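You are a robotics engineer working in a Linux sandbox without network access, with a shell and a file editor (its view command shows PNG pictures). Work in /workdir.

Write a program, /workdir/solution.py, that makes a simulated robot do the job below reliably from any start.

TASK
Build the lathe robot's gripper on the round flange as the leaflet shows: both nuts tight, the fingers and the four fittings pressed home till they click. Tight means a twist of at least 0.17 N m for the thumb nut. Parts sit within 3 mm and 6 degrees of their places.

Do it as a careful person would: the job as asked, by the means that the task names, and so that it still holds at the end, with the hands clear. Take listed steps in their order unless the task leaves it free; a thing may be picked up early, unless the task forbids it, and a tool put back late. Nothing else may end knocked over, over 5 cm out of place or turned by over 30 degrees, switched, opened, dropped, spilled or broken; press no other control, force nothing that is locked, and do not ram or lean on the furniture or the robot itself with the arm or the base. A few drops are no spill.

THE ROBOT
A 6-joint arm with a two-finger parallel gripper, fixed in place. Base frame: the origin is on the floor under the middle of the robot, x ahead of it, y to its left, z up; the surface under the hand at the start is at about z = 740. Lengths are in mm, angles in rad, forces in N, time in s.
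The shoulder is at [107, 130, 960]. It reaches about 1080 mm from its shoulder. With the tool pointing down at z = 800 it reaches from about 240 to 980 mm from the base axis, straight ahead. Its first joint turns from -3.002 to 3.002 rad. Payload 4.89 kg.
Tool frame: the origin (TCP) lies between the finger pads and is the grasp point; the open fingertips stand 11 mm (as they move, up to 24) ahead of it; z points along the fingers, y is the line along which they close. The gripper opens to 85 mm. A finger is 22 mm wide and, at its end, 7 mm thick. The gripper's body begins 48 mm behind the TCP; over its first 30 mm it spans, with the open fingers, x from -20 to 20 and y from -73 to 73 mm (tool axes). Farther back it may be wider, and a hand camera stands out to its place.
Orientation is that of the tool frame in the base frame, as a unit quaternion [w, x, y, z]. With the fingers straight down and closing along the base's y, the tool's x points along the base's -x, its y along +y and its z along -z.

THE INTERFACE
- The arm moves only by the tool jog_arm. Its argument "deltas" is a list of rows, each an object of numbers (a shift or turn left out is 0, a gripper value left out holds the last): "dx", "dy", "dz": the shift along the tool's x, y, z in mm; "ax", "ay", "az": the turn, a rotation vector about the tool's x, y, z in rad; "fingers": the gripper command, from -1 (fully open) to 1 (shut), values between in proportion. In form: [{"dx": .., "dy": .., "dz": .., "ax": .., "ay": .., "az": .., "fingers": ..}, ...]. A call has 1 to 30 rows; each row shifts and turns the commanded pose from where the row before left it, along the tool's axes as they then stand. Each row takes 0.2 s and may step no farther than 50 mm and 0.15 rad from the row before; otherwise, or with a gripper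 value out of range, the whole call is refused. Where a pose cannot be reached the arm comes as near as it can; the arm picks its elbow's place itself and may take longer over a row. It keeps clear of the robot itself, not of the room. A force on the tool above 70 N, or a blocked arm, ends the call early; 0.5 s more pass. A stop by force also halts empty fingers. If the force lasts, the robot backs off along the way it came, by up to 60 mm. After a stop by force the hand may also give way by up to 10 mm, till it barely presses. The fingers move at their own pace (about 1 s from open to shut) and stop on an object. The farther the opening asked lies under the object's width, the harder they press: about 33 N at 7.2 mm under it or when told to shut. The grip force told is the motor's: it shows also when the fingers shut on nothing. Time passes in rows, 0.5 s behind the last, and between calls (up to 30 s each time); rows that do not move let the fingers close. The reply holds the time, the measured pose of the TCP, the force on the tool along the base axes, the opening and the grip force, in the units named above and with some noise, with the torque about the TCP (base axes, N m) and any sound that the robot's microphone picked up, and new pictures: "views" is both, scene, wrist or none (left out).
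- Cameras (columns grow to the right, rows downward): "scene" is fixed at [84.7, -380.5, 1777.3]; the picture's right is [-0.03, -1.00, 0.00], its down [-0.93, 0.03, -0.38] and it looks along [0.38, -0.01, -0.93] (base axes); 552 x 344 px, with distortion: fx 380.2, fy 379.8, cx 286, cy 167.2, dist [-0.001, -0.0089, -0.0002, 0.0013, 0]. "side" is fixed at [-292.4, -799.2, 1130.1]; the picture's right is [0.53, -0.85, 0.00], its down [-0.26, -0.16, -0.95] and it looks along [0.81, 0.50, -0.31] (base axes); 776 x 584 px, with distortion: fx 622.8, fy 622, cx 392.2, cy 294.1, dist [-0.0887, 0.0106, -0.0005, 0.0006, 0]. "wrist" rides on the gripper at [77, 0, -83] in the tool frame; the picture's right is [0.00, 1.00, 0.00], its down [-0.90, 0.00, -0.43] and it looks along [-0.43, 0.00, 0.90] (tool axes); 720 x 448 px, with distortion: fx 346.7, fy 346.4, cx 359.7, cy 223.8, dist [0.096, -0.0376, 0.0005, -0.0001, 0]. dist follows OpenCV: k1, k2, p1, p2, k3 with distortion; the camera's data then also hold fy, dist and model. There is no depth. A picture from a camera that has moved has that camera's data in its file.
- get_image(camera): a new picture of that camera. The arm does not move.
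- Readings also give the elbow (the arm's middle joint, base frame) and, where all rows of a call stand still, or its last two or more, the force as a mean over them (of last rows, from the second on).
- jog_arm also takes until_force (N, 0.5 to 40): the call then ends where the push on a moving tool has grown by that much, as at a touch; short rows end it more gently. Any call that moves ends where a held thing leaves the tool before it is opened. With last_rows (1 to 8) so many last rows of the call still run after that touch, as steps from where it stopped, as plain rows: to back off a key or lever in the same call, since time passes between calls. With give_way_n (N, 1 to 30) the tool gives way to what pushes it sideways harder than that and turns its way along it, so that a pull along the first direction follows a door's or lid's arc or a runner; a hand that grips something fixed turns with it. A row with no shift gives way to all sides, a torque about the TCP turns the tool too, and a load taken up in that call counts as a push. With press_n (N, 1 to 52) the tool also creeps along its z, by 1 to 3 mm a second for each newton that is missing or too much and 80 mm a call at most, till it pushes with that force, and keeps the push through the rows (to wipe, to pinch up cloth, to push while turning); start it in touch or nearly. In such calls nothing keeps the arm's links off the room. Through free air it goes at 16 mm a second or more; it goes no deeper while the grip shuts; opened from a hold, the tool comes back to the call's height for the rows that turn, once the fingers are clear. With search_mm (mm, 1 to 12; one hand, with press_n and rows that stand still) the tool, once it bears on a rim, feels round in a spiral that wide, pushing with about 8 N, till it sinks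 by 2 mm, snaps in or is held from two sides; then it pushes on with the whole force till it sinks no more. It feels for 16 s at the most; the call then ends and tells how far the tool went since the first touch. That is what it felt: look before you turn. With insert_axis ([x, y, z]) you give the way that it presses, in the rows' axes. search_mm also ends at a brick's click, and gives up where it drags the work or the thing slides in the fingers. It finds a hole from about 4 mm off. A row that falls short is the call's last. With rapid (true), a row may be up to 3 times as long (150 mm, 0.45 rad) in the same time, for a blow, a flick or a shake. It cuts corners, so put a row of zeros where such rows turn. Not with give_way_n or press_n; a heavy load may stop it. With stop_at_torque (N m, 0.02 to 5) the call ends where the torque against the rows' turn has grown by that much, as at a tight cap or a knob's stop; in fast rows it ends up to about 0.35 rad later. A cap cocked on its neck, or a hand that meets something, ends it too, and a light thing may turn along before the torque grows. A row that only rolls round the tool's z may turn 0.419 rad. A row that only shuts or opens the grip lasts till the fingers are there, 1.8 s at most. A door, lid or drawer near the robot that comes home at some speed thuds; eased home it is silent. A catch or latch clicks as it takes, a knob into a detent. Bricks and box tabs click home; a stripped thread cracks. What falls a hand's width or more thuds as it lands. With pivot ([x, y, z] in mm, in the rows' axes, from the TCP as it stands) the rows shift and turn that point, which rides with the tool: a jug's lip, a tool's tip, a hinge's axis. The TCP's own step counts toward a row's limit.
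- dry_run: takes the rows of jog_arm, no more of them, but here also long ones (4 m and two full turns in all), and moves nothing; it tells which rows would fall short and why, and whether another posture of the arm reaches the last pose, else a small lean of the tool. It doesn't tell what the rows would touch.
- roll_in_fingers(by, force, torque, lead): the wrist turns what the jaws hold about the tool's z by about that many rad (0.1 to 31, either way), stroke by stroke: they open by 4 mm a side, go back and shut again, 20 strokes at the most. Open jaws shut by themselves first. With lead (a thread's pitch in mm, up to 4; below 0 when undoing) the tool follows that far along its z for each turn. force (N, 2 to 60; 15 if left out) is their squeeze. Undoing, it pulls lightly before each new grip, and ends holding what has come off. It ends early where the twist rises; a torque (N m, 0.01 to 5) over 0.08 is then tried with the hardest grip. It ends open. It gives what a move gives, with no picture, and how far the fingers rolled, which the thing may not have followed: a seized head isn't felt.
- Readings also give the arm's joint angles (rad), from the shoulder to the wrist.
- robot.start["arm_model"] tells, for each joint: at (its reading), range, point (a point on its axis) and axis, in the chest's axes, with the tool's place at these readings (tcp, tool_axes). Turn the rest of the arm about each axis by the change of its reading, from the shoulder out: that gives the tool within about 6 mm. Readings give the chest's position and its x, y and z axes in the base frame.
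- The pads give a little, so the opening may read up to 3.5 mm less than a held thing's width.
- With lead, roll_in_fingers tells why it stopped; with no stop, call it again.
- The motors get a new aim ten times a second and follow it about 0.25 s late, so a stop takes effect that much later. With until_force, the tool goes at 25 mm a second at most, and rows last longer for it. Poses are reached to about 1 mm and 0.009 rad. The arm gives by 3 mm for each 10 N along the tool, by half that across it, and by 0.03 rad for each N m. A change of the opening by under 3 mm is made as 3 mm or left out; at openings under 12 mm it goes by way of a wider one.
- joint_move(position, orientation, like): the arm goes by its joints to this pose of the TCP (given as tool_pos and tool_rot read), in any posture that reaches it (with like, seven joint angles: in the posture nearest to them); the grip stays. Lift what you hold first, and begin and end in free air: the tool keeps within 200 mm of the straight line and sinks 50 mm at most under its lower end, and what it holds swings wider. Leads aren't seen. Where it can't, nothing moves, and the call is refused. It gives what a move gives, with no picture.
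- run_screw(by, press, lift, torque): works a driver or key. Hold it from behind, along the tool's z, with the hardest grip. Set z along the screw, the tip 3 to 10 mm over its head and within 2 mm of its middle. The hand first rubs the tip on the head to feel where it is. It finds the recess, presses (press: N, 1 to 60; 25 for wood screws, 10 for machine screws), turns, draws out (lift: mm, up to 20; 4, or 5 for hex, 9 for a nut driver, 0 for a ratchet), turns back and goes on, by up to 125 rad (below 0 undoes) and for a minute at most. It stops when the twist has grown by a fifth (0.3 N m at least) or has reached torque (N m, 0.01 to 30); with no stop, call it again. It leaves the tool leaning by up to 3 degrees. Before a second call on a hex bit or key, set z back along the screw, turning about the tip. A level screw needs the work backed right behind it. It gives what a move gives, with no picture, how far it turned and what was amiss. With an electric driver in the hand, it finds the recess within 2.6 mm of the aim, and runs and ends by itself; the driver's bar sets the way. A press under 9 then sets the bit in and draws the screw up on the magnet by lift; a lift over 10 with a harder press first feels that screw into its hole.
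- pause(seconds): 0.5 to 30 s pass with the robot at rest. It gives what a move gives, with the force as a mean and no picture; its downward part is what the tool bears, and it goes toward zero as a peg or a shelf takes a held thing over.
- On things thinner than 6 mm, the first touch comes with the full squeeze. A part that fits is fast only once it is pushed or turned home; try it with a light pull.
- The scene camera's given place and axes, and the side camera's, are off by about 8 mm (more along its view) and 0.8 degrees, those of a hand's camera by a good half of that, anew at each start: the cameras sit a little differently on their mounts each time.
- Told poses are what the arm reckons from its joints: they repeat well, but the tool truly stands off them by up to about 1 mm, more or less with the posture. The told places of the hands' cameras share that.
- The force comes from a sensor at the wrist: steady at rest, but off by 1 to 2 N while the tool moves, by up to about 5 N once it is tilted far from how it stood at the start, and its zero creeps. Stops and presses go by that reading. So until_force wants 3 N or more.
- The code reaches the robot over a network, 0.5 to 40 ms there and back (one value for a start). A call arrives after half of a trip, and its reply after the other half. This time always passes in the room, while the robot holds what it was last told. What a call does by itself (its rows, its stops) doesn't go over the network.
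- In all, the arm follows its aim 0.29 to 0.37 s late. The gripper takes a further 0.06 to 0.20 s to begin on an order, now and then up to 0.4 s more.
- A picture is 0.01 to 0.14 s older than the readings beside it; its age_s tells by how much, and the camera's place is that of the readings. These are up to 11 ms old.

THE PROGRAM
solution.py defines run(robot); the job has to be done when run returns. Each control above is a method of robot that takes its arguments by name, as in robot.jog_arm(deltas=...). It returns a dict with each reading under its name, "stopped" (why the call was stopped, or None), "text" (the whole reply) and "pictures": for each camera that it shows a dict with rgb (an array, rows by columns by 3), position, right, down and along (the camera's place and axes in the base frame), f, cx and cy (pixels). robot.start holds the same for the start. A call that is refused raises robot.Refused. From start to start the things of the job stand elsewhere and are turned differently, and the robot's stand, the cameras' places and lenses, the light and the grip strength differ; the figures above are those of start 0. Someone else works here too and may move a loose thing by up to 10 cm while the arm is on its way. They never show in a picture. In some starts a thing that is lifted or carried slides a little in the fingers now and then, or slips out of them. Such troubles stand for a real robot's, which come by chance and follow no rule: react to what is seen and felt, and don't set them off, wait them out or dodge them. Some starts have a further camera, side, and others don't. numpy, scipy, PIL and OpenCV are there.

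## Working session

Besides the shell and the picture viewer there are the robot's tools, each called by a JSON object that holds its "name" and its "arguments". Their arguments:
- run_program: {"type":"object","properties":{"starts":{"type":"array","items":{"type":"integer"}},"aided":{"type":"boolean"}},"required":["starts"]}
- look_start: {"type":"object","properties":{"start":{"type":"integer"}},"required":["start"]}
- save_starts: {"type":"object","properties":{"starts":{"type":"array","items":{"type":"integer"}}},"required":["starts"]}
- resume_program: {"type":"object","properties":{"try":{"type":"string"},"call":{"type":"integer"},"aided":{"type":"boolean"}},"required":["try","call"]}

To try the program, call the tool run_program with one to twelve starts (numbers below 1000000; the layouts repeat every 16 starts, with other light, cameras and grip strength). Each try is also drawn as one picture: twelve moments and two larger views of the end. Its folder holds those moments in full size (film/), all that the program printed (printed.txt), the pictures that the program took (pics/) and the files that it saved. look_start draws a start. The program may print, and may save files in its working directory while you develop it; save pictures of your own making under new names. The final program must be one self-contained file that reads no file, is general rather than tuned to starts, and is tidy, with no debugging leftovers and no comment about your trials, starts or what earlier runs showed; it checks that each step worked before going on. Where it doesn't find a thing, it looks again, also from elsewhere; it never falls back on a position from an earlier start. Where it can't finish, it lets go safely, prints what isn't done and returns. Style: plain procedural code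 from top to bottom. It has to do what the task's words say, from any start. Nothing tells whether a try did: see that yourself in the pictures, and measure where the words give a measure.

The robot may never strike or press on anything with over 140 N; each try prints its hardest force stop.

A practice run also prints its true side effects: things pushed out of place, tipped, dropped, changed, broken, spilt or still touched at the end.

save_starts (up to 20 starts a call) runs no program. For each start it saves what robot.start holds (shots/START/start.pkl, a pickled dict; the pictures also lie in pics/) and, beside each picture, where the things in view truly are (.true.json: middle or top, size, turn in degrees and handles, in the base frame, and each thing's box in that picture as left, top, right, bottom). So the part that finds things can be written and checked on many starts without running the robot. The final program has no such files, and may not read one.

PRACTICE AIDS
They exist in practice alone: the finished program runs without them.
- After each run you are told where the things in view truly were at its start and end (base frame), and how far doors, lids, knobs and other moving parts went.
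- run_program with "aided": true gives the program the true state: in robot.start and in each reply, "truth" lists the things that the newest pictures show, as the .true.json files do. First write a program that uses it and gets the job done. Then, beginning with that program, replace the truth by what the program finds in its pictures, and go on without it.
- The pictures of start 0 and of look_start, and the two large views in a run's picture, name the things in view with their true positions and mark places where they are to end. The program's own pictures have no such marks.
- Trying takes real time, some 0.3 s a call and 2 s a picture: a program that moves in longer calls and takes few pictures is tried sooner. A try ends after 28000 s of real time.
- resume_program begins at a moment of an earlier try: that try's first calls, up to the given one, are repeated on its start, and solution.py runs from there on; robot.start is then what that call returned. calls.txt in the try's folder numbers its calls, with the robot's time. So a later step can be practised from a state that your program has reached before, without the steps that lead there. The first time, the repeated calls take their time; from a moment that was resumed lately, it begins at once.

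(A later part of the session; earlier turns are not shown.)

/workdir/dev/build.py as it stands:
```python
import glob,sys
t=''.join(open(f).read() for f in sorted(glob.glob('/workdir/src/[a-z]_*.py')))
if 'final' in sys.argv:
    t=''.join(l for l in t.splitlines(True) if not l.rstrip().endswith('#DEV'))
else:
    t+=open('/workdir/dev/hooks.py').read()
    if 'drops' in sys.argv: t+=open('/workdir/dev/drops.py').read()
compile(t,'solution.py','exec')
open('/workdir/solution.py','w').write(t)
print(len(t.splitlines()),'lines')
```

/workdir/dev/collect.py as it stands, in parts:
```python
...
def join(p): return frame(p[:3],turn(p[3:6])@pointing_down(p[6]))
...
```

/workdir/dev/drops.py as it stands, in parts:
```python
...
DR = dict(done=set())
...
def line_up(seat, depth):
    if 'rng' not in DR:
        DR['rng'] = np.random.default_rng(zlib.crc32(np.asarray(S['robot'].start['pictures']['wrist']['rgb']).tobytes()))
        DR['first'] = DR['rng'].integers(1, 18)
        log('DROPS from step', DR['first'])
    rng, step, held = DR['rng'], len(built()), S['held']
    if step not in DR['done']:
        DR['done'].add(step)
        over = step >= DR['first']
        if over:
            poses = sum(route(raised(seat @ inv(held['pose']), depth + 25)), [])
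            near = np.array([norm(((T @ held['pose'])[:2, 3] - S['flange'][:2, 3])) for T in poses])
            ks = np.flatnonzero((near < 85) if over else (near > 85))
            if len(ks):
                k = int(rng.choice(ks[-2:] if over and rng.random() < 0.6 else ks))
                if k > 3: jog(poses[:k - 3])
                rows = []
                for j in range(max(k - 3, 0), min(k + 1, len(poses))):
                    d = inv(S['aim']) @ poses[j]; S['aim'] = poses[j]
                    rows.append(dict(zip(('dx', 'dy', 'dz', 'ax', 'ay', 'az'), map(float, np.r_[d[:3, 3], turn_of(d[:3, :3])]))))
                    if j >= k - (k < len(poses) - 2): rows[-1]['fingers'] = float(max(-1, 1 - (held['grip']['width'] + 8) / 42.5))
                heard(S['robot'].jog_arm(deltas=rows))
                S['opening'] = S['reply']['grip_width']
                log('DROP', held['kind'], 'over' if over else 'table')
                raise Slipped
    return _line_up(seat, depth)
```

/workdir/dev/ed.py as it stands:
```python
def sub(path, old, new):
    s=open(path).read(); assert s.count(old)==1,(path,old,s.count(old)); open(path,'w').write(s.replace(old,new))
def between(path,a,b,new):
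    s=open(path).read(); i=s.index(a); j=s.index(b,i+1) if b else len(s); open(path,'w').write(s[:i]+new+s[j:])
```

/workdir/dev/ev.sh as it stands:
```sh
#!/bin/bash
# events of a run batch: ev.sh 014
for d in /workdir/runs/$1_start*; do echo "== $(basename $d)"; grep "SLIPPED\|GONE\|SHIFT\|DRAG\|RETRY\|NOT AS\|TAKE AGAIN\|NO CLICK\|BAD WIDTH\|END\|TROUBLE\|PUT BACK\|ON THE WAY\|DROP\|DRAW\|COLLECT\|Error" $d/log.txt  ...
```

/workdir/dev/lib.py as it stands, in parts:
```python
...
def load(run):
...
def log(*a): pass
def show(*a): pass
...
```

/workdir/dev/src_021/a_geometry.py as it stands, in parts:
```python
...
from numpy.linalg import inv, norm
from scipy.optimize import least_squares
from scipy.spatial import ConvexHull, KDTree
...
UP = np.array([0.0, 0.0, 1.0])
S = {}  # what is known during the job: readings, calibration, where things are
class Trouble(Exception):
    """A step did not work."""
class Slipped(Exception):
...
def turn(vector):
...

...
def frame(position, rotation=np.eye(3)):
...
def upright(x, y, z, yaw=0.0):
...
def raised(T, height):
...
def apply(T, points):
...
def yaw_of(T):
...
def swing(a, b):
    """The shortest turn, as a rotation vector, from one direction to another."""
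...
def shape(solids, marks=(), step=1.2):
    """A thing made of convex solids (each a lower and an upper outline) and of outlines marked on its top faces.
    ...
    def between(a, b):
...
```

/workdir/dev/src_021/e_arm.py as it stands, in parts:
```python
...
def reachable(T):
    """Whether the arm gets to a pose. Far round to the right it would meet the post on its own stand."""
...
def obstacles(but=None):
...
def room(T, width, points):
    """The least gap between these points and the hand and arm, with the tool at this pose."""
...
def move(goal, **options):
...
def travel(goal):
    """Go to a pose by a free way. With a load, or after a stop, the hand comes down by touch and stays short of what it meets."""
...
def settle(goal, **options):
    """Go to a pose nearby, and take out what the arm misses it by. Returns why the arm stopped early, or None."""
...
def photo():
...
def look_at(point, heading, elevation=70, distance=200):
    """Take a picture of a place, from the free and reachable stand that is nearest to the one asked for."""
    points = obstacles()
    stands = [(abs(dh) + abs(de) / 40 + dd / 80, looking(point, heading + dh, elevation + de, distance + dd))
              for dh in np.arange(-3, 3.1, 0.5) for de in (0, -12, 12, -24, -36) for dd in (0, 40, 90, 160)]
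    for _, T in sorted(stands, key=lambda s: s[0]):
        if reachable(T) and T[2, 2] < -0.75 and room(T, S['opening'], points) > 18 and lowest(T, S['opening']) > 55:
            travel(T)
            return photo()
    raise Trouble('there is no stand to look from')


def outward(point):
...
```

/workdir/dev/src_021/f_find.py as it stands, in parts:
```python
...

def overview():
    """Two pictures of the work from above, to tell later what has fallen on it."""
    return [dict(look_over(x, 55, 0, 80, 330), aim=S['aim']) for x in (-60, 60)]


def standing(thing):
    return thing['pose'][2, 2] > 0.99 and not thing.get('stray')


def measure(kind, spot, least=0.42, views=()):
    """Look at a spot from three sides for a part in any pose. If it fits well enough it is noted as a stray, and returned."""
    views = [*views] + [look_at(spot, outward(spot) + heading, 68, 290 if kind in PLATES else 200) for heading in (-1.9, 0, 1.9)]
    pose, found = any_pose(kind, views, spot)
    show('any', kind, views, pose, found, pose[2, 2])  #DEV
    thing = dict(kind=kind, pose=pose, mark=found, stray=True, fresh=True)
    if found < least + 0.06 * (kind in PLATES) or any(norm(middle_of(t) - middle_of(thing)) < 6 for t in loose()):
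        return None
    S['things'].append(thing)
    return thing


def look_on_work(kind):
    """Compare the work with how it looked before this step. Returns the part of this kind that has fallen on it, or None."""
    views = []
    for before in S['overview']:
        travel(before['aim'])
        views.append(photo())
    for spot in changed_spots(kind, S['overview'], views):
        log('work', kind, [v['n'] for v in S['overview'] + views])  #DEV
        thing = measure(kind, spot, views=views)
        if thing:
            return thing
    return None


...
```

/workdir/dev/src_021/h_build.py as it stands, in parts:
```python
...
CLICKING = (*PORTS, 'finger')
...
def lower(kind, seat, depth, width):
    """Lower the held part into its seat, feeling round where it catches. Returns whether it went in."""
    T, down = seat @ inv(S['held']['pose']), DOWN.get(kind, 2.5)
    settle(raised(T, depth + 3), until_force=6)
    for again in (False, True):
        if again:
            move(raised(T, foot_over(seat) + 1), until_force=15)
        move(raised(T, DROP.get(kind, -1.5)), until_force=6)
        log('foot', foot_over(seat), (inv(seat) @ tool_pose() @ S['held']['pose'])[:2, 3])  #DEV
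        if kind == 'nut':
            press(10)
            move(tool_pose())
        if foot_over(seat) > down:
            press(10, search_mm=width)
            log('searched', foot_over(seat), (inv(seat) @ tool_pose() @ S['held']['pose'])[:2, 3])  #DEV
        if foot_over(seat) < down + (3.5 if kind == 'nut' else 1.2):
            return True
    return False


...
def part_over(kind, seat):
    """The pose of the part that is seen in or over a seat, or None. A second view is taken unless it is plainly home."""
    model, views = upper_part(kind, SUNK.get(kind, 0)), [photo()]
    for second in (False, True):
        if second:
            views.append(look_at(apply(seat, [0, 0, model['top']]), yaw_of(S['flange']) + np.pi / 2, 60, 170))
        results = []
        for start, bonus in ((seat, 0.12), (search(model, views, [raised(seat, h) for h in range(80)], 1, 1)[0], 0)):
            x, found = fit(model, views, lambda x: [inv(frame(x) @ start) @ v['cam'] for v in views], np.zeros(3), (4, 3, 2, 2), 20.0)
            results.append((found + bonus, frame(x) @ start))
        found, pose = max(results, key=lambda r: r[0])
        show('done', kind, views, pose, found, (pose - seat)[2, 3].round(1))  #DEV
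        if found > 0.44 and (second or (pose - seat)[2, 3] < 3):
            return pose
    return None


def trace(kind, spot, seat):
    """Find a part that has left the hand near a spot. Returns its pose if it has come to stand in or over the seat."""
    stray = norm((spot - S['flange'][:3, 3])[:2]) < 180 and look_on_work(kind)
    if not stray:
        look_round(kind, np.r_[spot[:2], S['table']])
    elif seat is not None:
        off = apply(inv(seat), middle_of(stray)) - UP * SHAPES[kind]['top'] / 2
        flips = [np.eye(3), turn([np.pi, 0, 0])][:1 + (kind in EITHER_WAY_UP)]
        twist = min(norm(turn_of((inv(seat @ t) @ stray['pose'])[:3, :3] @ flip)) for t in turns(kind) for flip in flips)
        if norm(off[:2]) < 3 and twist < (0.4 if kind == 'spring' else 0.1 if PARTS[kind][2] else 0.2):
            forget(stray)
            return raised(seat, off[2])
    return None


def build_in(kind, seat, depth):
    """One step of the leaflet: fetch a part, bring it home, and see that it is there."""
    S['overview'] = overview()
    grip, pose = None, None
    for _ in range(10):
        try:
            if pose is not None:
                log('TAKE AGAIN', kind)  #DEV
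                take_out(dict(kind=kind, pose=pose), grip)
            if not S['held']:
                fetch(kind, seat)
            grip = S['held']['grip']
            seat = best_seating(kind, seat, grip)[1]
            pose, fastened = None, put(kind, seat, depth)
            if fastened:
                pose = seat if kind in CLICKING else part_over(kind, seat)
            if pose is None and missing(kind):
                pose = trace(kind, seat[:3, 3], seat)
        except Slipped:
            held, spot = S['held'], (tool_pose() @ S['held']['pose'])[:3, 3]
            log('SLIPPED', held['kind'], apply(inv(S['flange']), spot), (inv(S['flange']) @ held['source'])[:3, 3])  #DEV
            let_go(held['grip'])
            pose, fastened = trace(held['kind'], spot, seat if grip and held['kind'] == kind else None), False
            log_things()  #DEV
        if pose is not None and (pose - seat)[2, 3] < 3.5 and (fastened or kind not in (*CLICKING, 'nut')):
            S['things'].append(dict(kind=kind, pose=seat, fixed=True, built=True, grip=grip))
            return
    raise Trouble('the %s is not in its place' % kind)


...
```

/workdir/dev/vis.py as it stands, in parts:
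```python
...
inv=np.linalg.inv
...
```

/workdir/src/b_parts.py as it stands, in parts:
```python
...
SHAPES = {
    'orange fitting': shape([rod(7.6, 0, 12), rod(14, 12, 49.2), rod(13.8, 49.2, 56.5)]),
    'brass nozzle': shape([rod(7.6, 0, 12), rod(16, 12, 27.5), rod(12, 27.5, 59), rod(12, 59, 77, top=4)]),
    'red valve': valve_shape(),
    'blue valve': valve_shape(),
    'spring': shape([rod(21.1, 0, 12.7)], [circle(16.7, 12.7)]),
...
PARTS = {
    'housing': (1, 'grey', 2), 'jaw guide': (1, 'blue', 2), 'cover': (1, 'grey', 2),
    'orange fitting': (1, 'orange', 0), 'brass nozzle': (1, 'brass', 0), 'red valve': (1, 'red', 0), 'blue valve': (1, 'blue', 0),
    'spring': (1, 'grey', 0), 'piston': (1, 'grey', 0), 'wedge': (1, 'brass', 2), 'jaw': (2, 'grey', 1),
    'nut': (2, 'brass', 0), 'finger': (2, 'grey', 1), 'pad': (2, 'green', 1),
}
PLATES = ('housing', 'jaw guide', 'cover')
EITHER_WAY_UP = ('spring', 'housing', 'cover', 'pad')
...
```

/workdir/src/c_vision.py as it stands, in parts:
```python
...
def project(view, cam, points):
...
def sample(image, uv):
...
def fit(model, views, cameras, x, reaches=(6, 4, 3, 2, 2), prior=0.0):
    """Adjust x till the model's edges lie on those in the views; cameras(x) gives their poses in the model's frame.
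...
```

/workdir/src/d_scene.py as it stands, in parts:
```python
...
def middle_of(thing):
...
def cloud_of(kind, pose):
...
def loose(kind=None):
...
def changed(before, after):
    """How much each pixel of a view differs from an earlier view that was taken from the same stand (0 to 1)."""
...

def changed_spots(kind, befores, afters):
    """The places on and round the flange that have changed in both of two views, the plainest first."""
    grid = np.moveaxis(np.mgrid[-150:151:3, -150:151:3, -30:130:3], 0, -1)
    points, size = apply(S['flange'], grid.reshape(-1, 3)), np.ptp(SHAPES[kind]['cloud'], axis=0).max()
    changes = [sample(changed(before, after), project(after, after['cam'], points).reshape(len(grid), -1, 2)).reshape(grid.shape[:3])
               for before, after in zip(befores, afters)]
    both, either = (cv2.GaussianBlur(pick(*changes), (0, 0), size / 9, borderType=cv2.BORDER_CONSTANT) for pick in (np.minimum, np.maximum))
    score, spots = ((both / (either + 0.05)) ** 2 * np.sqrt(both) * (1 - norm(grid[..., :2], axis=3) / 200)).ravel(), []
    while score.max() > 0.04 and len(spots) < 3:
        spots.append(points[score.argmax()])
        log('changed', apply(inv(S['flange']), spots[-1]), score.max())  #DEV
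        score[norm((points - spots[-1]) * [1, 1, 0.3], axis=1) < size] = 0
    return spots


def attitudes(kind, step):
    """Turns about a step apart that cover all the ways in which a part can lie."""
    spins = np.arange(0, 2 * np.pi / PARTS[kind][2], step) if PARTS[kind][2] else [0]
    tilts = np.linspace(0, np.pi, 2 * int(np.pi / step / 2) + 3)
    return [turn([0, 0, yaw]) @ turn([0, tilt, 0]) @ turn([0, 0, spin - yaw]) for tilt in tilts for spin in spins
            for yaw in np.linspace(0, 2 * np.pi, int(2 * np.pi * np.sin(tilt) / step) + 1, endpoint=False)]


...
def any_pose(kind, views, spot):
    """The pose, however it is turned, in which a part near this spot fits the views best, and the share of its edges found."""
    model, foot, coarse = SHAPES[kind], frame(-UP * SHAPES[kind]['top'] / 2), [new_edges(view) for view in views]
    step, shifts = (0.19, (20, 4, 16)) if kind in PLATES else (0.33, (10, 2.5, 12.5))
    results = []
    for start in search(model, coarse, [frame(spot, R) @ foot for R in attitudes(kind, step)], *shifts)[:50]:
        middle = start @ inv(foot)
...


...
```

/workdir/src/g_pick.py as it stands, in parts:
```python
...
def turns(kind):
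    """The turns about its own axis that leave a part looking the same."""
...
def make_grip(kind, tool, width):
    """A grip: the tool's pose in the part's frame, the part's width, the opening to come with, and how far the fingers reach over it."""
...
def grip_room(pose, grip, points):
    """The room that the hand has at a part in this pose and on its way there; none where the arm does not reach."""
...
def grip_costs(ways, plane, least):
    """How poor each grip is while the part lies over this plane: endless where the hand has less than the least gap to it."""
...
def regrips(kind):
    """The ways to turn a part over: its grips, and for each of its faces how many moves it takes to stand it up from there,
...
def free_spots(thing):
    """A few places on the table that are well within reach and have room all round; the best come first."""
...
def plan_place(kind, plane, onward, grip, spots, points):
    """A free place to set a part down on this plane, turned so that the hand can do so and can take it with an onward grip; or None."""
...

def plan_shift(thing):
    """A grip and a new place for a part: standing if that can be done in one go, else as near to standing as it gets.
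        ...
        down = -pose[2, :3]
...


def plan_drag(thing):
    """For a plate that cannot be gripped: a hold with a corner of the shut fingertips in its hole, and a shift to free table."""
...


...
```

```bash
cd /workdir; export OMP_NUM_THREADS=1 OPENBLAS_NUM_THREADS=1; sed -n 1,60p src/a_geometry.py; cat > /tmp/e4.py <<'E'
exec(open('dev/ed.py').read())
d,e,f,g,h=('src/%s.py'%n for n in ('d_scene','e_arm','f_find','g_pick','h_build'))
between(d,"def changed_spots(","def attitudes(",'''def changed_spots(kind, befores, afters):
    """The places on and round the flange that have changed as seen from several sides, the plainest first."""
    grid = np.moveaxis(np.mgrid[-150:151:3, -150:151:3, -33:130:3], 0, -1)
    points, size = apply(S['flange'], grid.reshape(-1, 3)), np.ptp(SHAPES[kind]['cloud'], axis=0).max()
    changes = [sample(changed(before, after), project(after, after['cam'], points).reshape(len(grid), -1, 2)).reshape(grid.shape[:3])
               for before, after in zip(befores, afters)]
    agreed = gaussian_filter(np.prod(np.add(changes, 0.15), 0), size / 14, mode='constant')
    score, spots = (agreed * (1 - norm(grid[..., :2], axis=3) / 250)).ravel(), []
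    while score.max() > 0.025 and len(spots) < 3:
        spots.append(points[score.argmax()])
        log('changed', apply(inv(S['flange']), spots[-1]), score.max())  #DEV
        score[norm(points - spots[-1], axis=1) < size] = 0
    return spots


''')
sub(d,"""    tilts = np.linspace(0, np.pi, 2 * int(np.pi / step / 2) + 3)
""","""    tilts = np.arange(0, (np.pi / 2 if kind in EITHER_WAY_UP else np.pi) + step / 2, np.pi / 2 / np.ceil(np.pi / 2 / step))
""")
sub(d,"(0.19, (20, 4, 16)) if kind in PLATES else (0.33, (10, 2.5, 12.5))","(0.19, (28, 4, 24)) if kind in PLATES else (0.33, (15, 2.5, 15))")
sub(e,'''            travel(T)
            return photo()
    raise Trouble('there is no stand to look from')''','''            travel(T)
            break
    return photo()''')
sub(e,'''from the free and reachable stand that is nearest to the one asked for."""''','''from the free and reachable stand that is nearest to the one asked for, if there is one."""''')
between(f,"def overview():","def look_on_work(",'''def overview():
    """Three pictures of the work from all round, to tell later what has fallen on it."""
    views = []
    for heading in (-1.9, 0, 1.9):
        point = apply(S['flange'], [-50 * np.sin(heading), 50 * np.cos(heading), 40])
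        views.append(dict(look_at(point, yaw_of(S['flange']) + np.pi / 2 + heading, 54, 330), aim=S['aim']))
    return views


def standing(thing):
    return thing['pose'][2, 2] > 0.9995


def measure(kind, spot, least=0.42, views=()):
    """Look at a spot from three sides for a part in any pose. If it fits well enough it is noted as a stray, and returned."""
    views = [*views] + [look_at(spot, outward(spot) + heading, 68, 290 if kind in PLATES else 200) for heading in (1.9, 0, -1.9)]
    pose, found = any_pose(kind, views, spot)
    show('any', kind, views, pose, found, pose[2, 2])  #DEV
    thing = dict(kind=kind, pose=pose, mark=found, stray=True, fresh=True)
    if found < least + 0.06 * (kind in PLATES) or any(norm(middle_of(t) - middle_of(thing)) < 6 for t in loose()):
        return None
    lean = frame([0, 0, 0], turn(swing(pose[:3, 2], UP)))
    if lean[2, 2] > (0.9997 if kind in PLATES else 0.998):
        thing['pose'] = frame(middle_of(thing)) @ lean @ frame(-middle_of(thing)) @ pose
    S['things'].append(thing)
    return thing


''')
between(g,"def plan_shift(","def plan_drag(",'''def shift_options(thing):
    """The grips and the planes to set a part down on, the best first. The part is stood up if that can be done in one go,
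    else brought as near to it as it gets; at worst it is set down leaning, and left to settle."""
    kind, options = thing['kind'], []
    ways = regrips(kind)
    for spin in turns(kind)[:1 if PARTS[kind][2] else 12]:
        pose = thing['pose'] @ spin
        down = -pose[2, :3]
        level = swing(down, UP if kind in EITHER_WAY_UP and down[2] > 0 else -UP)
        leans = [np.r_[d, -(SHAPES[kind]['cloud'] @ d).max()] for d in (turn(level * s) @ down for s in (0.75, 0.5, 0.25, 0))]
        planes = np.vstack([ways['faces'], leans])
        puts = np.vstack([ways['puts'] + 10 * ways['moves'][:, None]] + [grip_costs(ways, d, -3) + 50 + 5 * k for k, d in enumerate(leans)])
        costs = grip_costs(ways, np.r_[down, S['table'] - pose[2, 3]], 1.3) + ways['doubts'] + puts
        options += [(costs[face, i], face, planes[face], i, spin) for i, face in enumerate(costs.argmin(0)) if costs[face, i] < np.inf]
    return [option[1:] for option in sorted(options, key=lambda o: o[0])]


def plan_shift(thing):
    """A grip and a new place for a part, or None. Where it is hemmed in, the fingers come less widely open and with less room."""
    kind, points, spots = thing['kind'], obstacles(thing), free_spots(thing)
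    ways, options, near = regrips(kind), shift_options(thing), points[norm(points - middle_of(thing), axis=1) < 70]
    for spare, least in ((9, 2), (5, 0.8), (4, -0.7)):
        tries = {}
        for face, plane, i, spin in options:
            pose, width = thing['pose'] @ spin, ways['widths'][i]
            T = pose @ ways['tools'][i]
            if tries.get(face, 0) < 30 and reachable(T) and room(T, width + spare, near) > least:
                grip = dict(make_grip(kind, ways['tools'][i], width), opening=width + spare)
                if grip_room(pose, grip, points) > least and room(T, width + 1.5, cloud_of(kind, pose)) > 0:
                    goal, tries[face] = plan_place(kind, plane, ways['onward'].get(face, []), grip, spots, points), tries.get(face, 0) + 1
                    if goal is not None:
                        ways['doubts'] += 0.3 * (abs(ways['tools'] - grip['tool']) < [0.3, 0.3, 0.3, 8]).all((1, 2))
                        return dict(grip, tool=spin @ grip['tool']), goal @ inv(spin)
    return None


''')
sub(h,"""    settle(raised(T, depth + 3), until_force=6)
    for again""","""    if kind == 'pad':  # it keeps clear of the finger's wall till it is under its top, just over the pin
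        depth, aside = 21.5, frame(-2.5 * seat[:3, 0]) @ T
        move(raised(aside, 34))
        move(raised(aside, depth + 3), until_force=6)
    settle(raised(T, depth + 3), until_force=6)
    for again""")
sub(h,"""            x, found = fit(model, views, lambda x: [inv(frame(x) @ start) @ v['cam'] for v in views], np.zeros(3), (4, 3, 2, 2), 20.0)
            results.append((found + bonus, frame(x) @ start))""","""            x, found = fit(model, views, lambda x: [inv(start @ upright(*x[:3], x[3] / 20)) @ v['cam'] for v in views],
                           np.zeros(4), (4, 3, 2, 2), [20, 20, 20, 20 if kind == 'pad' else 1e6])
            results.append((found + bonus, start @ upright(*x[:3], x[3] / 20)))""")
sub(h,"""        if pose is not None and (pose - seat)[2, 3] < 3.5 and (fastened or kind not in (*CLICKING, 'nut')):
""","""        home = pose is not None and (pose - seat)[2, 3] < 3.5 and abs(yaw_of(inv(seat) @ pose)) < 0.065
        if home and (fastened or kind not in (*CLICKING, 'nut')):
""")
sub('src/a_geometry.py',"from scipy.optimize","from scipy.ndimage import gaussian_filter\nfrom scipy.optimize")
E
python /tmp/e4.py; cat > dev/t38.py <<'E'
exec(open('/workdir/dev/lib.py').read())
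for key in ('80.161','88.74'):
    S.clear();S.update(pickle.load(open('dev/stray_%s.pkl'%key,'rb')));th=S['things'][-1];t=time.time()
    pl=plan_shift(th);print(key,pl and (pl[0]['width'],pl[0]['opening'],(th['pose']@pl[0]['tool'])[2,2],pl[1][2,2]),round(time.time()-t))
S['things'][-1]=th=dict(kind='cover',pose=S['flange']@frame([0,-160,-36+28],turn([np.pi/2,0,0])),stray=True);t=time.time()
pl=plan_shift(th);print('cover',pl and (pl[0]['width'],pl[0]['opening'],(th['pose']@pl[0]['tool'])[2,2],pl[1][2,2],(pl[1]@pl[0]['tool'])[2,2]),round(time.time()-t))
for k in PARTS: print(k,len(attitudes(k,0.19 if k in PLATES else 0.33)),end='; ')
E
python dev/t38.py
```

```text
"""Build the air gripper on the round flange, in the leaflet's order.

Lengths are in mm, angles in rad. Poses are 4 x 4 matrices in the base frame. A part's own frame lies in the middle of
its foot, with z up and x pointing outward along the line of the studs. The flange's frame lies in the middle of its top.
"""
import cv2
import numpy as np
from numpy.linalg import inv, norm
from scipy.optimize import least_squares
from scipy.spatial import ConvexHull, KDTree
from scipy.spatial.transform import Rotation

UP = np.array([0.0, 0.0, 1.0])
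S = {}  # what is known during the job: readings, calibration, where things are


class Trouble(Exception):
    """A step did not work."""


class Slipped(Exception):
    """The held part has left the fingers."""


# ---------------------------------------------------------------- geometry

def turn(vector):
    return Rotation.from_rotvec(vector).as_matrix()


def turn_of(rotation):
    return Rotation.from_matrix(rotation).as_rotvec()


def frame(position, rotation=np.eye(3)):
    T = np.eye(4)
    T[:3, :3], T[:3, 3] = rotation, position
    return T


def upright(x, y, z, yaw=0.0):
    return frame([x, y, z], turn([0, 0, yaw]))


def raised(T, height):
    return frame(UP * height) @ T


def backed(T, distance):
    return T @ frame([0, 0, -distance])


def nudge(step):
    """A small change of pose: three shifts, and three turns given as arcs at a radius of 50 mm."""
    return frame(step[:3], turn(np.asarray(step[3:]) / 50))


def apply(T, points):
    return np.asarray(points, float) @ T[:3, :3].T + T[:3, 3]

80.161 (np.float64(16.0), np.float64(21.0), np.float64(-0.5428997103259302), np.float64(1.0)) 27
88.74 (np.float64(15.7), np.float64(20.7), np.float64(-0.9174802905063819), np.float64(-0.21758865969610863)) 27
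cover (np.float64(7.55000000005), np.float64(16.550000000049998), np.float64(-0.9999999999999999), np.float64(0.7071067811865475), np.float64(-0.7071067811865475)) 2
housing 3604; jaw guide 6630; cover 3604; orange fitting 128; brass nozzle 128; red valve 128; blue valve 128; spring 74; piston 128; wedge 1280; jaw 2560; nut 128; finger 2560; pad 1480; 
```

```bash
cd /workdir; cat > /tmp/e5.py <<'E'
exec(open('dev/ed.py').read())
h='src/h_build.py'
sub(h,"""        depth, aside = 21.5, frame(-2.5 * seat[:3, 0]) @ T
        move(raised(aside, 34))
        move(raised(aside, depth + 3), until_force=6)
""","""        depth = 21.5
        move(raised(frame(-2.8 * seat[:3, 0]) @ T, depth + 3), until_force=6)
""")
sub(h,"0.1 if PARTS[kind][2] else 0.2","0.08 if PARTS[kind][2] else 0.2")
sub('dev/drops.py',"""        over = step >= DR['first']
        if over:""","""        over = rng.random() < 0.75
        if step >= DR['first']:""")
sub('dev/drops.py',"rng.integers(1, 18)","rng.integers(1, 14)")
E
python /tmp/e5.py; python dev/build.py drops
```

```text
1895 lines
Traceback (most recent call last):
  File "/tmp/e5.py", line 13, in <module>
    sub('dev/drops.py',"rng.integers(1, 18)","rng.integers(1, 14)")
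    ~~~^^^^^^^^^^^^^^^^^^^^^^^^^^^^^^^^^^^^^^^^^^^^^^^^^^^^^^^^^^^^
  File "<string>", line 2, in sub
AssertionError: ('dev/drops.py', 'rng.integers(1, 18)', 0)
```

{"name": "run_program", "arguments": {"starts": [112,113,114,115,116,117,118,119,120,121,122,123]}}

```text
start 112: the simulator could not run this start; take another

start 113: the program ran to its end; ended at 2957 s after 1303 calls; force stops 0; side effects: none; picture: runs/022_start113/film.png
truly, at the start (base frame, mm): coil spring middle [646.0, -321.0, 747.0], turned -129.0 degrees; cylinder housing middle [640.0, -145.0, 755.0], turned 178.0 degrees; piston middle [841.0, -281.0, 758.0], turned 1.0 degrees; jaw guide middle [434.0, -230.0, 752.0], turned 3.0 degrees; brass wedge middle [706.0, -51.0, 748.0], turned 46.0 degrees; cover plate middle [838.0, -180.0, 744.0], turned 41.0 degrees; sliding jaw middle [494.0, -621.0, 761.0], turned 138.0 degrees; grip pad middle [590.0, -493.0, 756.0], turned -171.0 degrees; sliding jaw middle [286.0, -579.0, 761.0], turned 94.0 degrees; grip pad middle [222.0, -380.0, 756.0], turned 126.0 degrees; gripper finger middle [372.0, -400.0, 764.0], turned -66.0 degrees; thumb nut middle [300.0, -701.0, 756.0], turned -137.0 degrees; gripper finger middle [526.0, -714.0, 764.0], turned -43.0 degrees; thumb nut middle [139.0, -544.0, 756.0], turned -39.0 degrees; red air valve middle [436.0, -361.0, 760.0], turned -56.0 degrees; brass nozzle middle [430.0, -596.0, 784.0], turned -135.0 degrees
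truly, at the end (base frame, mm): coil spring middle [523.0, -382.0, 783.0], turned -103.0 degrees; cylinder housing middle [523.0, -382.0, 791.0], turned 45.0 degrees; piston middle [523.0, -382.0, 808.0], turned 149.0 degrees; jaw guide middle [523.0, -382.0, 818.0], turned 45.0 degrees; brass wedge middle [523.0, -382.0, 820.0], turned -135.0 degrees; cover plate middle [523.0, -382.0, 834.0], turned 45.0 degrees; sliding jaw middle [508.0, -398.0, 833.0], turned -135.0 degrees; grip pad middle [510.0, -395.0, 874.0], turned -136.0 degrees; sliding jaw middle [538.0, -367.0, 833.0], turned 45.0 degrees; grip pad middle [535.0, -370.0, 874.0], turned 45.0 degrees; gripper finger middle [506.0, -399.0, 862.0], turned -135.0 degrees; thumb nut middle [486.0, -419.0, 854.0], turned 48.0 degrees; gripper finger middle [539.0, -365.0, 862.0], turned 45.0 degrees; thumb nut middle [560.0, -345.0, 854.0], turned -133.0 degrees; red air valve middle [464.0, -368.0, 783.0], turned -98.0 degrees; brass nozzle middle [583.0, -396.0, 802.0], turned -104.0 degrees
The gripper is built.

start 114: the program ran to its end; ended at 1221 s after 610 calls; force stops 0; side effects: none; picture: runs/022_start114/film.png
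truly, at the start (base frame, mm): coil spring middle [960.0, -294.0, 747.0], turned -51.0 degrees; cylinder housing middle [596.0, -162.0, 755.0], turned 61.0 degrees; piston middle [821.0, -172.0, 758.0], turned 171.0 degrees; jaw guide middle [446.0, -312.0, 752.0], turned -153.0 degrees; brass wedge middle [779.0, -342.0, 748.0], turned 22.0 degrees; cover plate middle [681.0, -294.0, 744.0], turned -129.0 degrees; sliding jaw middle [334.0, -620.0, 761.0], turned 138.0 degrees; grip pad middle [610.0, -752.0, 756.0], turned 5.0 degrees; sliding jaw middle [476.0, -533.0, 761.0], turned -176.0 degrees; grip pad middle [243.0, -572.0, 756.0], turned 78.0 degrees; gripper finger middle [648.0, -505.0, 764.0], turned -7.0 degrees; thumb nut middle [543.0, -529.0, 756.0], turned 168.0 degrees; gripper finger middle [414.0, -433.0, 764.0], turned 131.0 degrees; thumb nut middle [263.0, -699.0, 756.0], turned 30.0 degrees; red air valve middle [542.0, -262.0, 760.0], turned 92.0 degrees; brass nozzle middle [465.0, -631.0, 784.0], turned -135.0 degrees
truly, at the end (base frame, mm): coil spring middle [558.0, -417.0, 783.0], turned -129.0 degrees; cylinder housing middle [559.0, -417.0, 791.0], turned 45.0 degrees; piston middle [559.0, -418.0, 808.0], turned -151.0 degrees; jaw guide middle [559.0, -417.0, 818.0], turned 45.0 degrees; brass wedge middle [573.0, -403.0, 822.0], turned 44.0 degrees; cover plate middle [681.0, -294.0, 744.0], turned -129.0 degrees; sliding jaw middle [334.0, -620.0, 761.0], turned 138.0 degrees; grip pad middle [610.0, -752.0, 756.0], turned 5.0 degrees; sliding jaw middle [476.0, -533.0, 761.0], turned -176.0 degrees; grip pad middle [243.0, -572.0, 756.0], turned 78.0 degrees; gripper finger middle [648.0, -505.0, 764.0], turned -7.0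 degrees; thumb nut middle [543.0, -529.0, 756.0], turned 168.0 degrees; gripper finger middle [414.0, -433.0, 764.0], turned 131.0 degrees; thumb nut middle [263.0, -699.0, 756.0], turned 30.0 degrees; red air valve middle [499.0, -403.0, 783.0], turned 78.0 degrees; brass nozzle middle [618.0, -431.0, 802.0], turned -104.0 degrees
Not done: the wedge could not be picked up. Still to fit: wedge, jaw, jaw, cover, nut, nut, finger, finger, pad, pad.

start 115: the simulator could not run this start; take another

start 116: the simulator could not run this start; take another

start 117: the simulator could not run this start; take another

start 118: the program ran to its end; ended at 2858 s after 1384 calls; force stops 0; side effects: none; picture: runs/022_start118/film.png
truly, at the start (base frame, mm): coil spring middle [705.0, -401.0, 747.0], turned 67.0 degrees; cylinder housing middle [734.0, -260.0, 755.0], turned 9.0 degrees; piston middle [1025.0, -277.0, 758.0], turned -56.0 degrees; jaw guide middle [945.0, -111.0, 752.0], turned 130.0 degrees; brass wedge middle [846.0, -111.0, 748.0], turned 26.0 degrees; cover plate middle [868.0, -386.0, 744.0], turned 170.0 degrees; sliding jaw middle [535.0, -722.0, 761.0], turned 13.0 degrees; grip pad middle [471.0, -615.0, 756.0], turned -65.0 degrees; sliding jaw middle [607.0, -609.0, 761.0], turned -108.0 degrees; grip pad middle [564.0, -561.0, 756.0], turned -74.0 degrees; gripper finger middle [452.0, -331.0, 764.0], turned -29.0 degrees; thumb nut middle [585.0, -656.0, 756.0], turned -78.0 degrees; gripper finger middle [754.0, -487.0, 764.0], turned -40.0 degrees; thumb nut middle [444.0, -491.0, 756.0], turned -141.0 degrees; red air valve middle [642.0, -320.0, 760.0], turned -177.0 degrees;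 brass nozzle middle [500.0, -666.0, 784.0], turned -135.0 degrees
truly, at the end (base frame, mm): coil spring middle [593.0, -452.0, 783.0], turned 176.0 degrees; cylinder housing middle [594.0, -453.0, 791.0], turned -135.0 degrees; piston middle [594.0, -453.0, 808.0], turned -81.0 degrees; jaw guide middle [594.0, -452.0, 818.0], turned 45.0 degrees; brass wedge middle [593.0, -453.0, 820.0], turned 45.0 degrees; cover plate middle [593.0, -452.0, 834.0], turned 45.0 degrees; sliding jaw middle [608.0, -438.0, 833.0], turned 45.0 degrees; grip pad middle [605.0, -441.0, 874.0], turned 45.0 degrees; sliding jaw middle [579.0, -468.0, 833.0], turned -135.0 degrees; grip pad middle [581.0, -465.0, 874.0], turned -135.0 degrees; gripper finger middle [610.0, -437.0, 862.0], turned 45.0 degrees; thumb nut middle [557.0, -489.0, 854.0], turned -170.0 degrees; gripper finger middle [577.0, -469.0, 862.0], turned -135.0 degrees; thumb nut middle [631.0, -416.0, 854.0], turned 15.0 degrees; red air valve middle [535.0, -438.0, 783.0], turned 171.0 degrees; brass nozzle middle [653.0, -467.0, 802.0], turned -121.0 degrees
The gripper is built.

start 119: the program ran to its end; ended at 2202 s after 998 calls; force stops 0; side effects: none; picture: runs/022_start119/film.png
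truly, at the start (base frame, mm): coil spring middle [706.0, -270.0, 747.0], turned 41.0 degrees; cylinder housing middle [1024.0, -275.0, 755.0], turned 87.0 degrees; piston middle [668.0, -210.0, 758.0], turned 132.0 degrees; jaw guide middle [812.0, 62.0, 752.0], turned 94.0 degrees; brass wedge middle [909.0, -81.0, 748.0], turned 87.0 degrees; cover plate middle [726.0, -83.0, 744.0], turned 17.0 degrees; sliding jaw middle [479.0, -375.0, 761.0], turned -73.0 degrees; grip pad middle [625.0, -501.0, 756.0], turned 99.0 degrees; sliding jaw middle [438.0, -328.0, 761.0], turned -119.0 degrees; grip pad middle [372.0, -358.0, 756.0], turned -107.0 degrees; gripper finger middle [494.0, -148.0, 764.0], turned -126.0 degrees; thumb nut middle [540.0, -647.0, 756.0], turned -167.0 degrees; gripper finger middle [313.0, -626.0, 764.0], turned 101.0 degrees; thumb nut middle [309.0, -370.0, 756.0], turned 30.0 degrees; red air valve middle [593.0, -465.0, 760.0], turned 98.0 degrees; brass nozzle middle [500.0, -525.0, 784.0], turned -135.0 degrees
truly, at the end (base frame, mm): coil spring middle [595.0, -311.0, 783.0], turned -170.0 degrees; cylinder housing middle [595.0, -311.0, 791.0], turned -135.0 degrees; piston middle [595.0, -311.0, 808.0], turned 147.0 degrees; jaw guide middle [595.0, -311.0, 818.0], turned -135.0 degrees; brass wedge middle [595.0, -311.0, 820.0], turned -135.0 degrees; cover plate middle [595.0, -311.0, 834.0], turned 45.0 degrees; sliding jaw middle [580.0, -325.0, 833.0], turned -135.0 degrees; grip pad middle [598.0, -521.0, 753.0], turned 167.0 degrees; sliding jaw middle [609.0, -297.0, 833.0], turned 45.0 degrees; grip pad middle [345.0, -350.0, 756.0], turned -97.0 degrees; gripper finger middle [578.0, -327.0, 862.0], turned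 -135.0 degrees; thumb nut middle [557.0, -348.0, 854.0], turned 102.0 degrees; gripper finger middle [653.0, -528.0, 761.0], turned 136.0 degrees; thumb nut middle [631.0, -274.0, 854.0], turned 36.0 degrees; red air valve middle [535.0, -297.0, 783.0], turned 100.0 degrees; brass nozzle middle [653.0, -325.0, 802.0], turned -121.0 degrees
Not done: the finger was not found. Still to fit: finger, pad, pad.

start 120: the simulator could not run this start; take another

start 121: the simulator could not run this start; take another

start 122: the simulator could not run this start; take another

start 123: the program ran to its end; ended at 1832 s after 780 calls; force stops 0; side effects: tg pad0 on the floor; picture: runs/022_start123/film.png
truly, at the start (base frame, mm): coil spring middle [707.0, -15.0, 747.0], turned 139.0 degrees; cylinder housing middle [587.0, -115.0, 755.0], turned 153.0 degrees; piston middle [811.0, -40.0, 758.0], turned -74.0 degrees; jaw guide middle [773.0, -236.0, 752.0], turned 6.0 degrees; brass wedge middle [470.0, -282.0, 748.0], turned -14.0 degrees; cover plate middle [958.0, -87.0, 744.0], turned 118.0 degrees; sliding jaw middle [331.0, -553.0, 761.0], turned -94.0 degrees; grip pad middle [368.0, -372.0, 756.0], turned 19.0 degrees; sliding jaw middle [236.0, -445.0, 761.0], turned -18.0 degrees; grip pad middle [211.0, -577.0, 756.0], turned -146.0 degrees; gripper finger middle [504.0, -452.0, 764.0], turned 137.0 degrees; thumb nut middle [555.0, -441.0, 756.0], turned -136.0 degrees; gripper finger middle [408.0, -539.0, 764.0], turned 171.0 degrees; thumb nut middle [617.0, -431.0, 756.0], turned -21.0 degrees; red air valve middle [534.0, -233.0, 760.0], turned -175.0 degrees; brass nozzle middle [465.0, -560.0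, 784.0], turned -135.0 degrees
truly, at the end (base frame, mm): coil spring middle [559.0, -346.0, 783.0], turned 155.0 degrees; cylinder housing middle [558.0, -346.0, 791.0], turned 45.0 degrees; piston middle [558.0, -347.0, 808.0], turned -101.0 degrees; jaw guide middle [558.0, -346.0, 818.0], turned -135.0 degrees; brass wedge middle [557.0, -347.0, 820.0], turned -135.0 degrees; cover plate middle [558.0, -346.0, 834.0], turned 45.0 degrees; sliding jaw middle [543.0, -361.0, 833.0], turned -135.0 degrees; grip pad middle [-137.0, -588.0, 13.0], turned -121.0 degrees; sliding jaw middle [572.0, -331.0, 833.0], turned 45.0 degrees; grip pad middle [211.0, -577.0, 756.0], turned -146.0 degrees; gripper finger middle [574.0, -330.0, 862.0], turned 45.0 degrees; thumb nut middle [522.0, -383.0, 854.0], turned -16.0 degrees; gripper finger middle [541.0, -362.0, 862.0], turned -135.0 degrees; thumb nut middle [596.0, -309.0, 854.0], turned -138.0 degrees; red air valve middle [499.0, -332.0, 783.0], turned -172.0 degrees; brass nozzle middle [618.0, -360.0, 802.0], turned -120.0 degrees
Not done: the pad was not found. Still to fit: pad, pad.
```

```bash
cd /workdir; ls -d runs/022*; for d in runs/022*; do echo $d $(ls $d | tr '\n' ' '); done; free -m; dmesg 2>/dev/null | tail -5; cat /sys/fs/cgroup/memory.events 2>/dev/null; df -h /workdir | tail -1; du -sh runs; bash dev/ev.sh 022 | sed 's/\[[^]]*\]//g' | tr -s ' ' | cut -c1-900
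```

```text
runs/022_start112
runs/022_start113
runs/022_start114
runs/022_start115
runs/022_start116
runs/022_start117
runs/022_start118
runs/022_start119
runs/022_start120
runs/022_start121
runs/022_start122
runs/022_start123
runs/022_start112 log.txt pics printed.txt solution.py views.pkl
runs/022_start113 calls.txt film film.png log.txt pics printed.txt sheet0.jpg sheet1.jpg sheet2.jpg sheet3.jpg sheet4.jpg solution.py views.pkl
runs/022_start114 calls.txt film film.png log.txt pics printed.txt sheet0.jpg sheet1.jpg solution.py views.pkl
runs/022_start115 log.txt pics printed.txt solution.py views.pkl
runs/022_start116 log.txt pics printed.txt solution.py views.pkl
runs/022_start117 log.txt pics printed.txt solution.py views.pkl
runs/022_start118 calls.txt film film.png log.txt pics printed.txt sheet0.jpg sheet1.jpg sheet2.jpg sheet3.jpg sheet4.jpg solution.py views.pkl
runs/022_start119 calls.txt film film.png log.txt pics printed.txt sheet0.jpg sheet1.jpg sheet2.jpg solution.py views.pkl
runs/022_start120 log.txt pics printed.txt solution.py views.pkl
runs/022_start121 log.txt pics printed.txt solution.py views.pkl
runs/022_start122 log.txt pics printed.txt solution.py views.pkl
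runs/022_start123 calls.txt film film.png log.txt pics printed.txt sheet0.jpg sheet1.jpg sheet2.jpg solution.py views.pkl
               total        used        free      shared  buff/cache   available
Mem:            3984         366        3529          13         334        3618
Swap:              0           0           0
/dev/vda        252G   13G   69G  16% /
11G	runs
== 022_start112
DROPS from step 1;DROP brass nozzle over;SLIPPED brass nozzle ;SHIFT brass nozzle 15.95 -0.06 ;2 GONE brass nozzle;SHIFT brass nozzle 15.95 1.0 ;DROP red valve over;SLIPPED red valve ;SHIFT red valve 15.95 1.0 ;DROP blue valve over;SLIPPED blue valve ;SHIFT blue valve 15.95 0.0 ;BAD WIDTH 0.0;2 GONE blue valve;SHIFT blue valve 38.8 0.0 ;SHIFT blue valve 15.95 1.0 ;DROP spring over;SLIPPED spring ;SHIFT spring 21.04 1.0 ;DROP housing over;SLIPPED housing 
== 022_start113
DROPS from step 6;DROP piston over;SLIPPED piston ;SHIFT piston 9.97 1.0 ;DROP jaw guide over;SLIPPED jaw guide ;SHIFT jaw guide 56.0 1.0 ;DRAW OUT 1.39;SLIPPED jaw guide ;DROP wedge over;SLIPPED wedge ;DROP jaw over;SLIPPED jaw ;SHIFT jaw 13.9 1.0 ;SLIPPED jaw ;DROP jaw over;SLIPPED jaw ;SHIFT jaw 24.0 1.0 ;DROP cover over;SLIPPED cover ;SHIFT cover 7.55 0.74 ;DROP nut over;SLIPPED nut ;SHIFT nut 21.94 1.0 ;DROP nut over;SLIPPED nut ;SHIFT nut 21.94 1.0 ;DROP finger over;SLIPPED finger ;SHIFT finger 28.0 1.0 ;SLIPPED finger ;SHIFT finger 28.0 1.0 ;SHIFT finger 28.0 1.0 ;SLIPPED finger ;SHIFT finger 24.0 1.0 ;DROP pad table;SLIPPED pad ;DROP pad table;SLIPPED pad ;SHIFT pad 26.0 1.0 ;END 2957.1 real 4519
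== 022_start114
DROPS from step 6;SHIFT spring 21.04 1.0 ;DROP piston over;SLIPPED piston ;SHIFT piston 9.5 0.0 ;SHIFT piston 35.5 1.0 ;DROP jaw guide over;SLIPPED jaw guide ;DROP wedge over;SLIPPED wedge ;SHIFT wedge 24.0 1.0 ;NOT AS IT WAS wedge;SHIFT wedge 24.0 1.0 ;NOT AS IT WAS wedge;SHIFT wedge 24.0 1.0 ;NOT AS IT WAS wedge;SHIFT wedge 24.0 1.0 ;NOT AS IT WAS wedge;SHIFT wedge 24.0 1.0 ;NOT AS IT WAS wedge;SHIFT wedge 24.0 1.0 ;NOT AS IT WAS wedge;SHIFT wedge 24.0 1.0 ;NOT AS IT WAS wedge;SHIFT wedge 24.0 1.0 ;NOT AS IT WAS wedge;SHIFT wedge 24.0 1.0 ;NOT AS IT WAS wedge;SHIFT wedge 24.0 1.0 ;NOT AS IT WAS wedge;SHIFT wedge 24.0 1.0 ;NOT AS IT WAS wedge;SHIFT wedge 24.0 1.0 ;NOT AS IT WAS wedge;TROUBLE the wedge could not be picked up;END 1221.2 real 2500
== 022_start115
DROPS from step 4;DROP spring over;SLIPPED spring ;DROP housing over;SLIPPED housing ;SHIFT housing 29.55 0.0 ;SHIFT housing 56.0 1.0 ;DROP piston over;SLIPPED piston ;SHIFT piston 9.5 0.0 ;GONE piston
== 022_start116
DROPS from step 7;SHIFT red valve 15.95 1.0 ;SHIFT housing 56.0 1.0 ;DROP jaw guide over;SLIPPED jaw guide ;SHIFT jaw guide 23.55 0.0 ;SHIFT jaw guide 56.0 1.0 ;DROP wedge over;SLIPPED wedge ;DROP jaw table;SLIPPED jaw 
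== 022_start117
DROPS from step 16;SHIFT finger 28.0 1.0 ;SHIFT pad 26.0 1.0 ;DROP pad over;SLIPPED pad 
== 022_start118
DROPS from step 4;DROP spring over;SLIPPED spring ;SHIFT spring 21.04 1.0 ;NOT AS IT WAS housing;GONE housing;DROP housing over;SLIPPED housing ;SHIFT housing 29.55 0.0 ;SHIFT housing 56.0 -1.0 ;SHIFT piston 9.97 1.0 ;DROP piston table;SLIPPED piston ;DROP jaw guide table;SLIPPED jaw guide ;DROP wedge over;SLIPPED wedge ;SHIFT wedge 15.7 0.0 ;SHIFT wedge 23.62 1.0 ;DROP jaw table;SLIPPED jaw ;DROP jaw over;SLIPPED jaw ;SHIFT jaw 16.0 1.0 ;DROP cover over;SLIPPED cover ;SHIFT cover 7.55 0.77 ;DROP nut over;SLIPPED nut ;SHIFT nut 21.94 1.0 ;DROP nut table;SLIPPED nut ;SHIFT nut 14.29 0.0 ;SHIFT nut 21.94 1.0 ;DROP finger table;SLIPPED finger ;DROP finger table;SLIPPED finger ;SHIFT pad 26.0 1.0 ;DROP pad over;SLIPPED pad ;SHIFT pad 18.3 -1.0 ;DROP pad over;SLIPPED pad ;SHIFT pad 26.0 1.0 ;END 2857.7 real 4129
== 022_start119
DROPS from step 11;DRAG housing ;SLIPPED housing ;DROP cover over;SLIPPED cover ;SHIFT cover 56.0 1.0 ;DROP nut table;SLIPPED nut ;SHIFT nut 21.94 1.0 ;DROP nut over;SLIPPED nut ;SHIFT nut 21.94 0.0 ;SHIFT nut 21.94 1.0 ;DROP finger table;SLIPPED finger ;DROP finger over;SLIPPED finger ;SHIFT finger 28.0 1.0 ;SLIPPED finger ;GONE finger;TROUBLE the finger was not found;END 2201.3 real 3209
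== 022_start120
DROPS from step 16;SHIFT jaw 13.9 1.0 ;DROP pad over;SLIPPED pad ;SHIFT pad 26.0 1.0 ;TOUCHED ON THE WAY DOWN;SHIFT pad 26.0 1.0 ;NOT AS IT WAS pad;GONE pad;SHIFT pad 26.0 1.0 ;NOT AS IT WAS pad
== 022_start121
DROPS from step 3;DROP blue valve table;SLIPPED blue valve ;SHIFT blue valve 15.95 1.0 ;DROP spring table;SLIPPED spring ;DROP housing over;SLIPPED housing ;SHIFT housing 56.0 1.0 ;DROP piston over;SLIPPED piston ;SHIFT piston 9.97 1.0 ;DROP jaw guide over;SLIPPED jaw guide 
== 022_start122
DROPS from step 9;SLIPPED spring ;DROP jaw over;SLIPPED jaw ;SLIPPED jaw ;DROP jaw over;SLIPPED jaw ;SHIFT jaw 13.9 1.0 ;DROP cover over;SLIPPED cover 
== 022_start123
DROPS from step 15;NOT AS IT WAS jaw;SHIFT finger 28.0 1.0 ;DROP finger over;SLIPPED finger ;SHIFT finger 28.0 1.0 ;DROP pad over;SLIPPED pad ;TROUBLE the pad was not found;END 1832.1 real 2641
```

```bash
cd /workdir; export OMP_NUM_THREADS=1 OPENBLAS_NUM_THREADS=1
sed -n 1,15p dev/hooks.py; sed -n '/def finish_log/,$p' dev/hooks.py; python - <<'E'
import glob,re
for d in sorted(glob.glob('runs/022_start*')):
    L=open(d+'/log.txt').read().splitlines();sp=[];out=[]
    for i,l in enumerate(L):
        if l.startswith('SLIPPED'): sp=[]
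        if l.startswith('changed'): sp.append(re.sub(r'\s+',' ',l[8:]).replace('[ ','[').replace('.',''))
        m=re.match(r'  # any (.*?) (\d+) \[(.*?)\] \S+ found (\S+) (\S+)',l)
        if m: out.append('%s%s %s'%(m[1][:6],m[2],m[4]))
    print(d[-3:],'; '.join(out))
E
```

```text
import pickle, time, re
np.set_printoptions(suppress=True, precision=2, linewidth=200, legacy='1.25')
LOG = dict(lines=[], tiles=[], n=0, views=[], t0=time.time())
def log(*a):
    LOG['lines'].append(' '.join(str(round(float(x), 2)) if isinstance(x, (float, np.floating)) else str(x) for x in a))
    with open('log.txt', 'a') as f: f.write(LOG['lines'][-1] + '\n')
def extra(reply):
    known = ('t:', 'tool_pos', 'tool_rot', 'wrist_force', 'torque', 'grip_width', 'grip_force', 'joint angles', 'elbow', 'chest', 'mean force', 'stopped', 'picture', 'wrist', 'scene', 'joints allow')
    return ' | '.join(l for l in reply['text'].split('\n') if l.strip() and not l.strip().lower().startswith(known))[:400]
def log_things():
    for t in S['things']:
        R = inv(S['flange']) @ t['pose']
        log('thing', t['kind'], R[:3, 3].round(1), round(np.degrees(yaw_of(R))), R[2, 2].round(1), t.get('mark', 0.0))
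def finish_log():
    log('END', S['reply']['t'], 'real', round(time.time() - LOG['t0']))
    T = LOG['tiles']
    for i in range(0, len(T), 60):
        ims = T[i:i + 60]
        while len(ims) % 10: ims.append(ims[0] * 0)
        cv2.imwrite('sheet%d.jpg' % (i // 60), np.vstack([np.hstack(ims[j:j + 10]) for j in range(0, len(ims), 10)]))
def ranks():
    r = S.pop('ranks', [[]])
    return [' '.join('%s/%.1f/%d:%.2f' % (t['kind'][:6], t['pose'][2, 2], np.degrees(yaw_of(t['pose'])), t['mark']) for t in x) for x in r[-3:]]
112 brass 57 0.47; red va76 0.53; blue v95 0.49; blue v100 0.21; blue v106 0.38; blue v112 0.48; spring136 0.55
113 piston71 0.54; jaw gu91 0.76; wedge114 0.66; jaw126 0.7; jaw138 0.24; jaw141 0.2; jaw144 0.15; cover182 0.51; nut202 0.33; nut205 0.59; finger253 0.15; finger256 0.74; finger263 0.13; finger266 0.74; pad323 0.68
114 piston75 0.56; piston83 0.45; jaw gu103 0.51; wedge119 0.57; wedge123 0.55; wedge128 0.57; wedge133 0.56; wedge138 0.57; wedge143 0.56; wedge148 0.53
115 spring56 0.49; housin72 0.57; housin80 0.65; piston100 0.47
116 jaw gu88 0.76; wedge113 0.81
117 pad159 0.28; pad162 0.12
118 spring55 0.55; housin78 0.69; wedge134 0.73; jaw174 0.67; cover194 0.68; nut214 0.06; nut217 0.1; nut220 0.22; finger282 0.41; finger285 0.3; finger288 0.13; pad309 0.7; pad329 0.65
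119 cover117 0.77; finger190 0.38; finger193 0.25; finger196 0.13; finger213 0.8; finger221 0.18; finger230 0.2; finger239 0.35; finger246 0.3; finger250 0.29; finger259 0.28
120 pad154 0.66; pad171 0.26
121 blue v48 0.48; spring67 0.25; spring70 0.23; spring73 0.21; housin91 0.8; piston111 0.57
122 spring55 0.43; jaw101 0.6; jaw118 0.61
123 finger150 0.69; pad169 0.09; pad172 0.11; pad175 0.1; pad184 0.08; pad187 0.08; pad190 0.11
```

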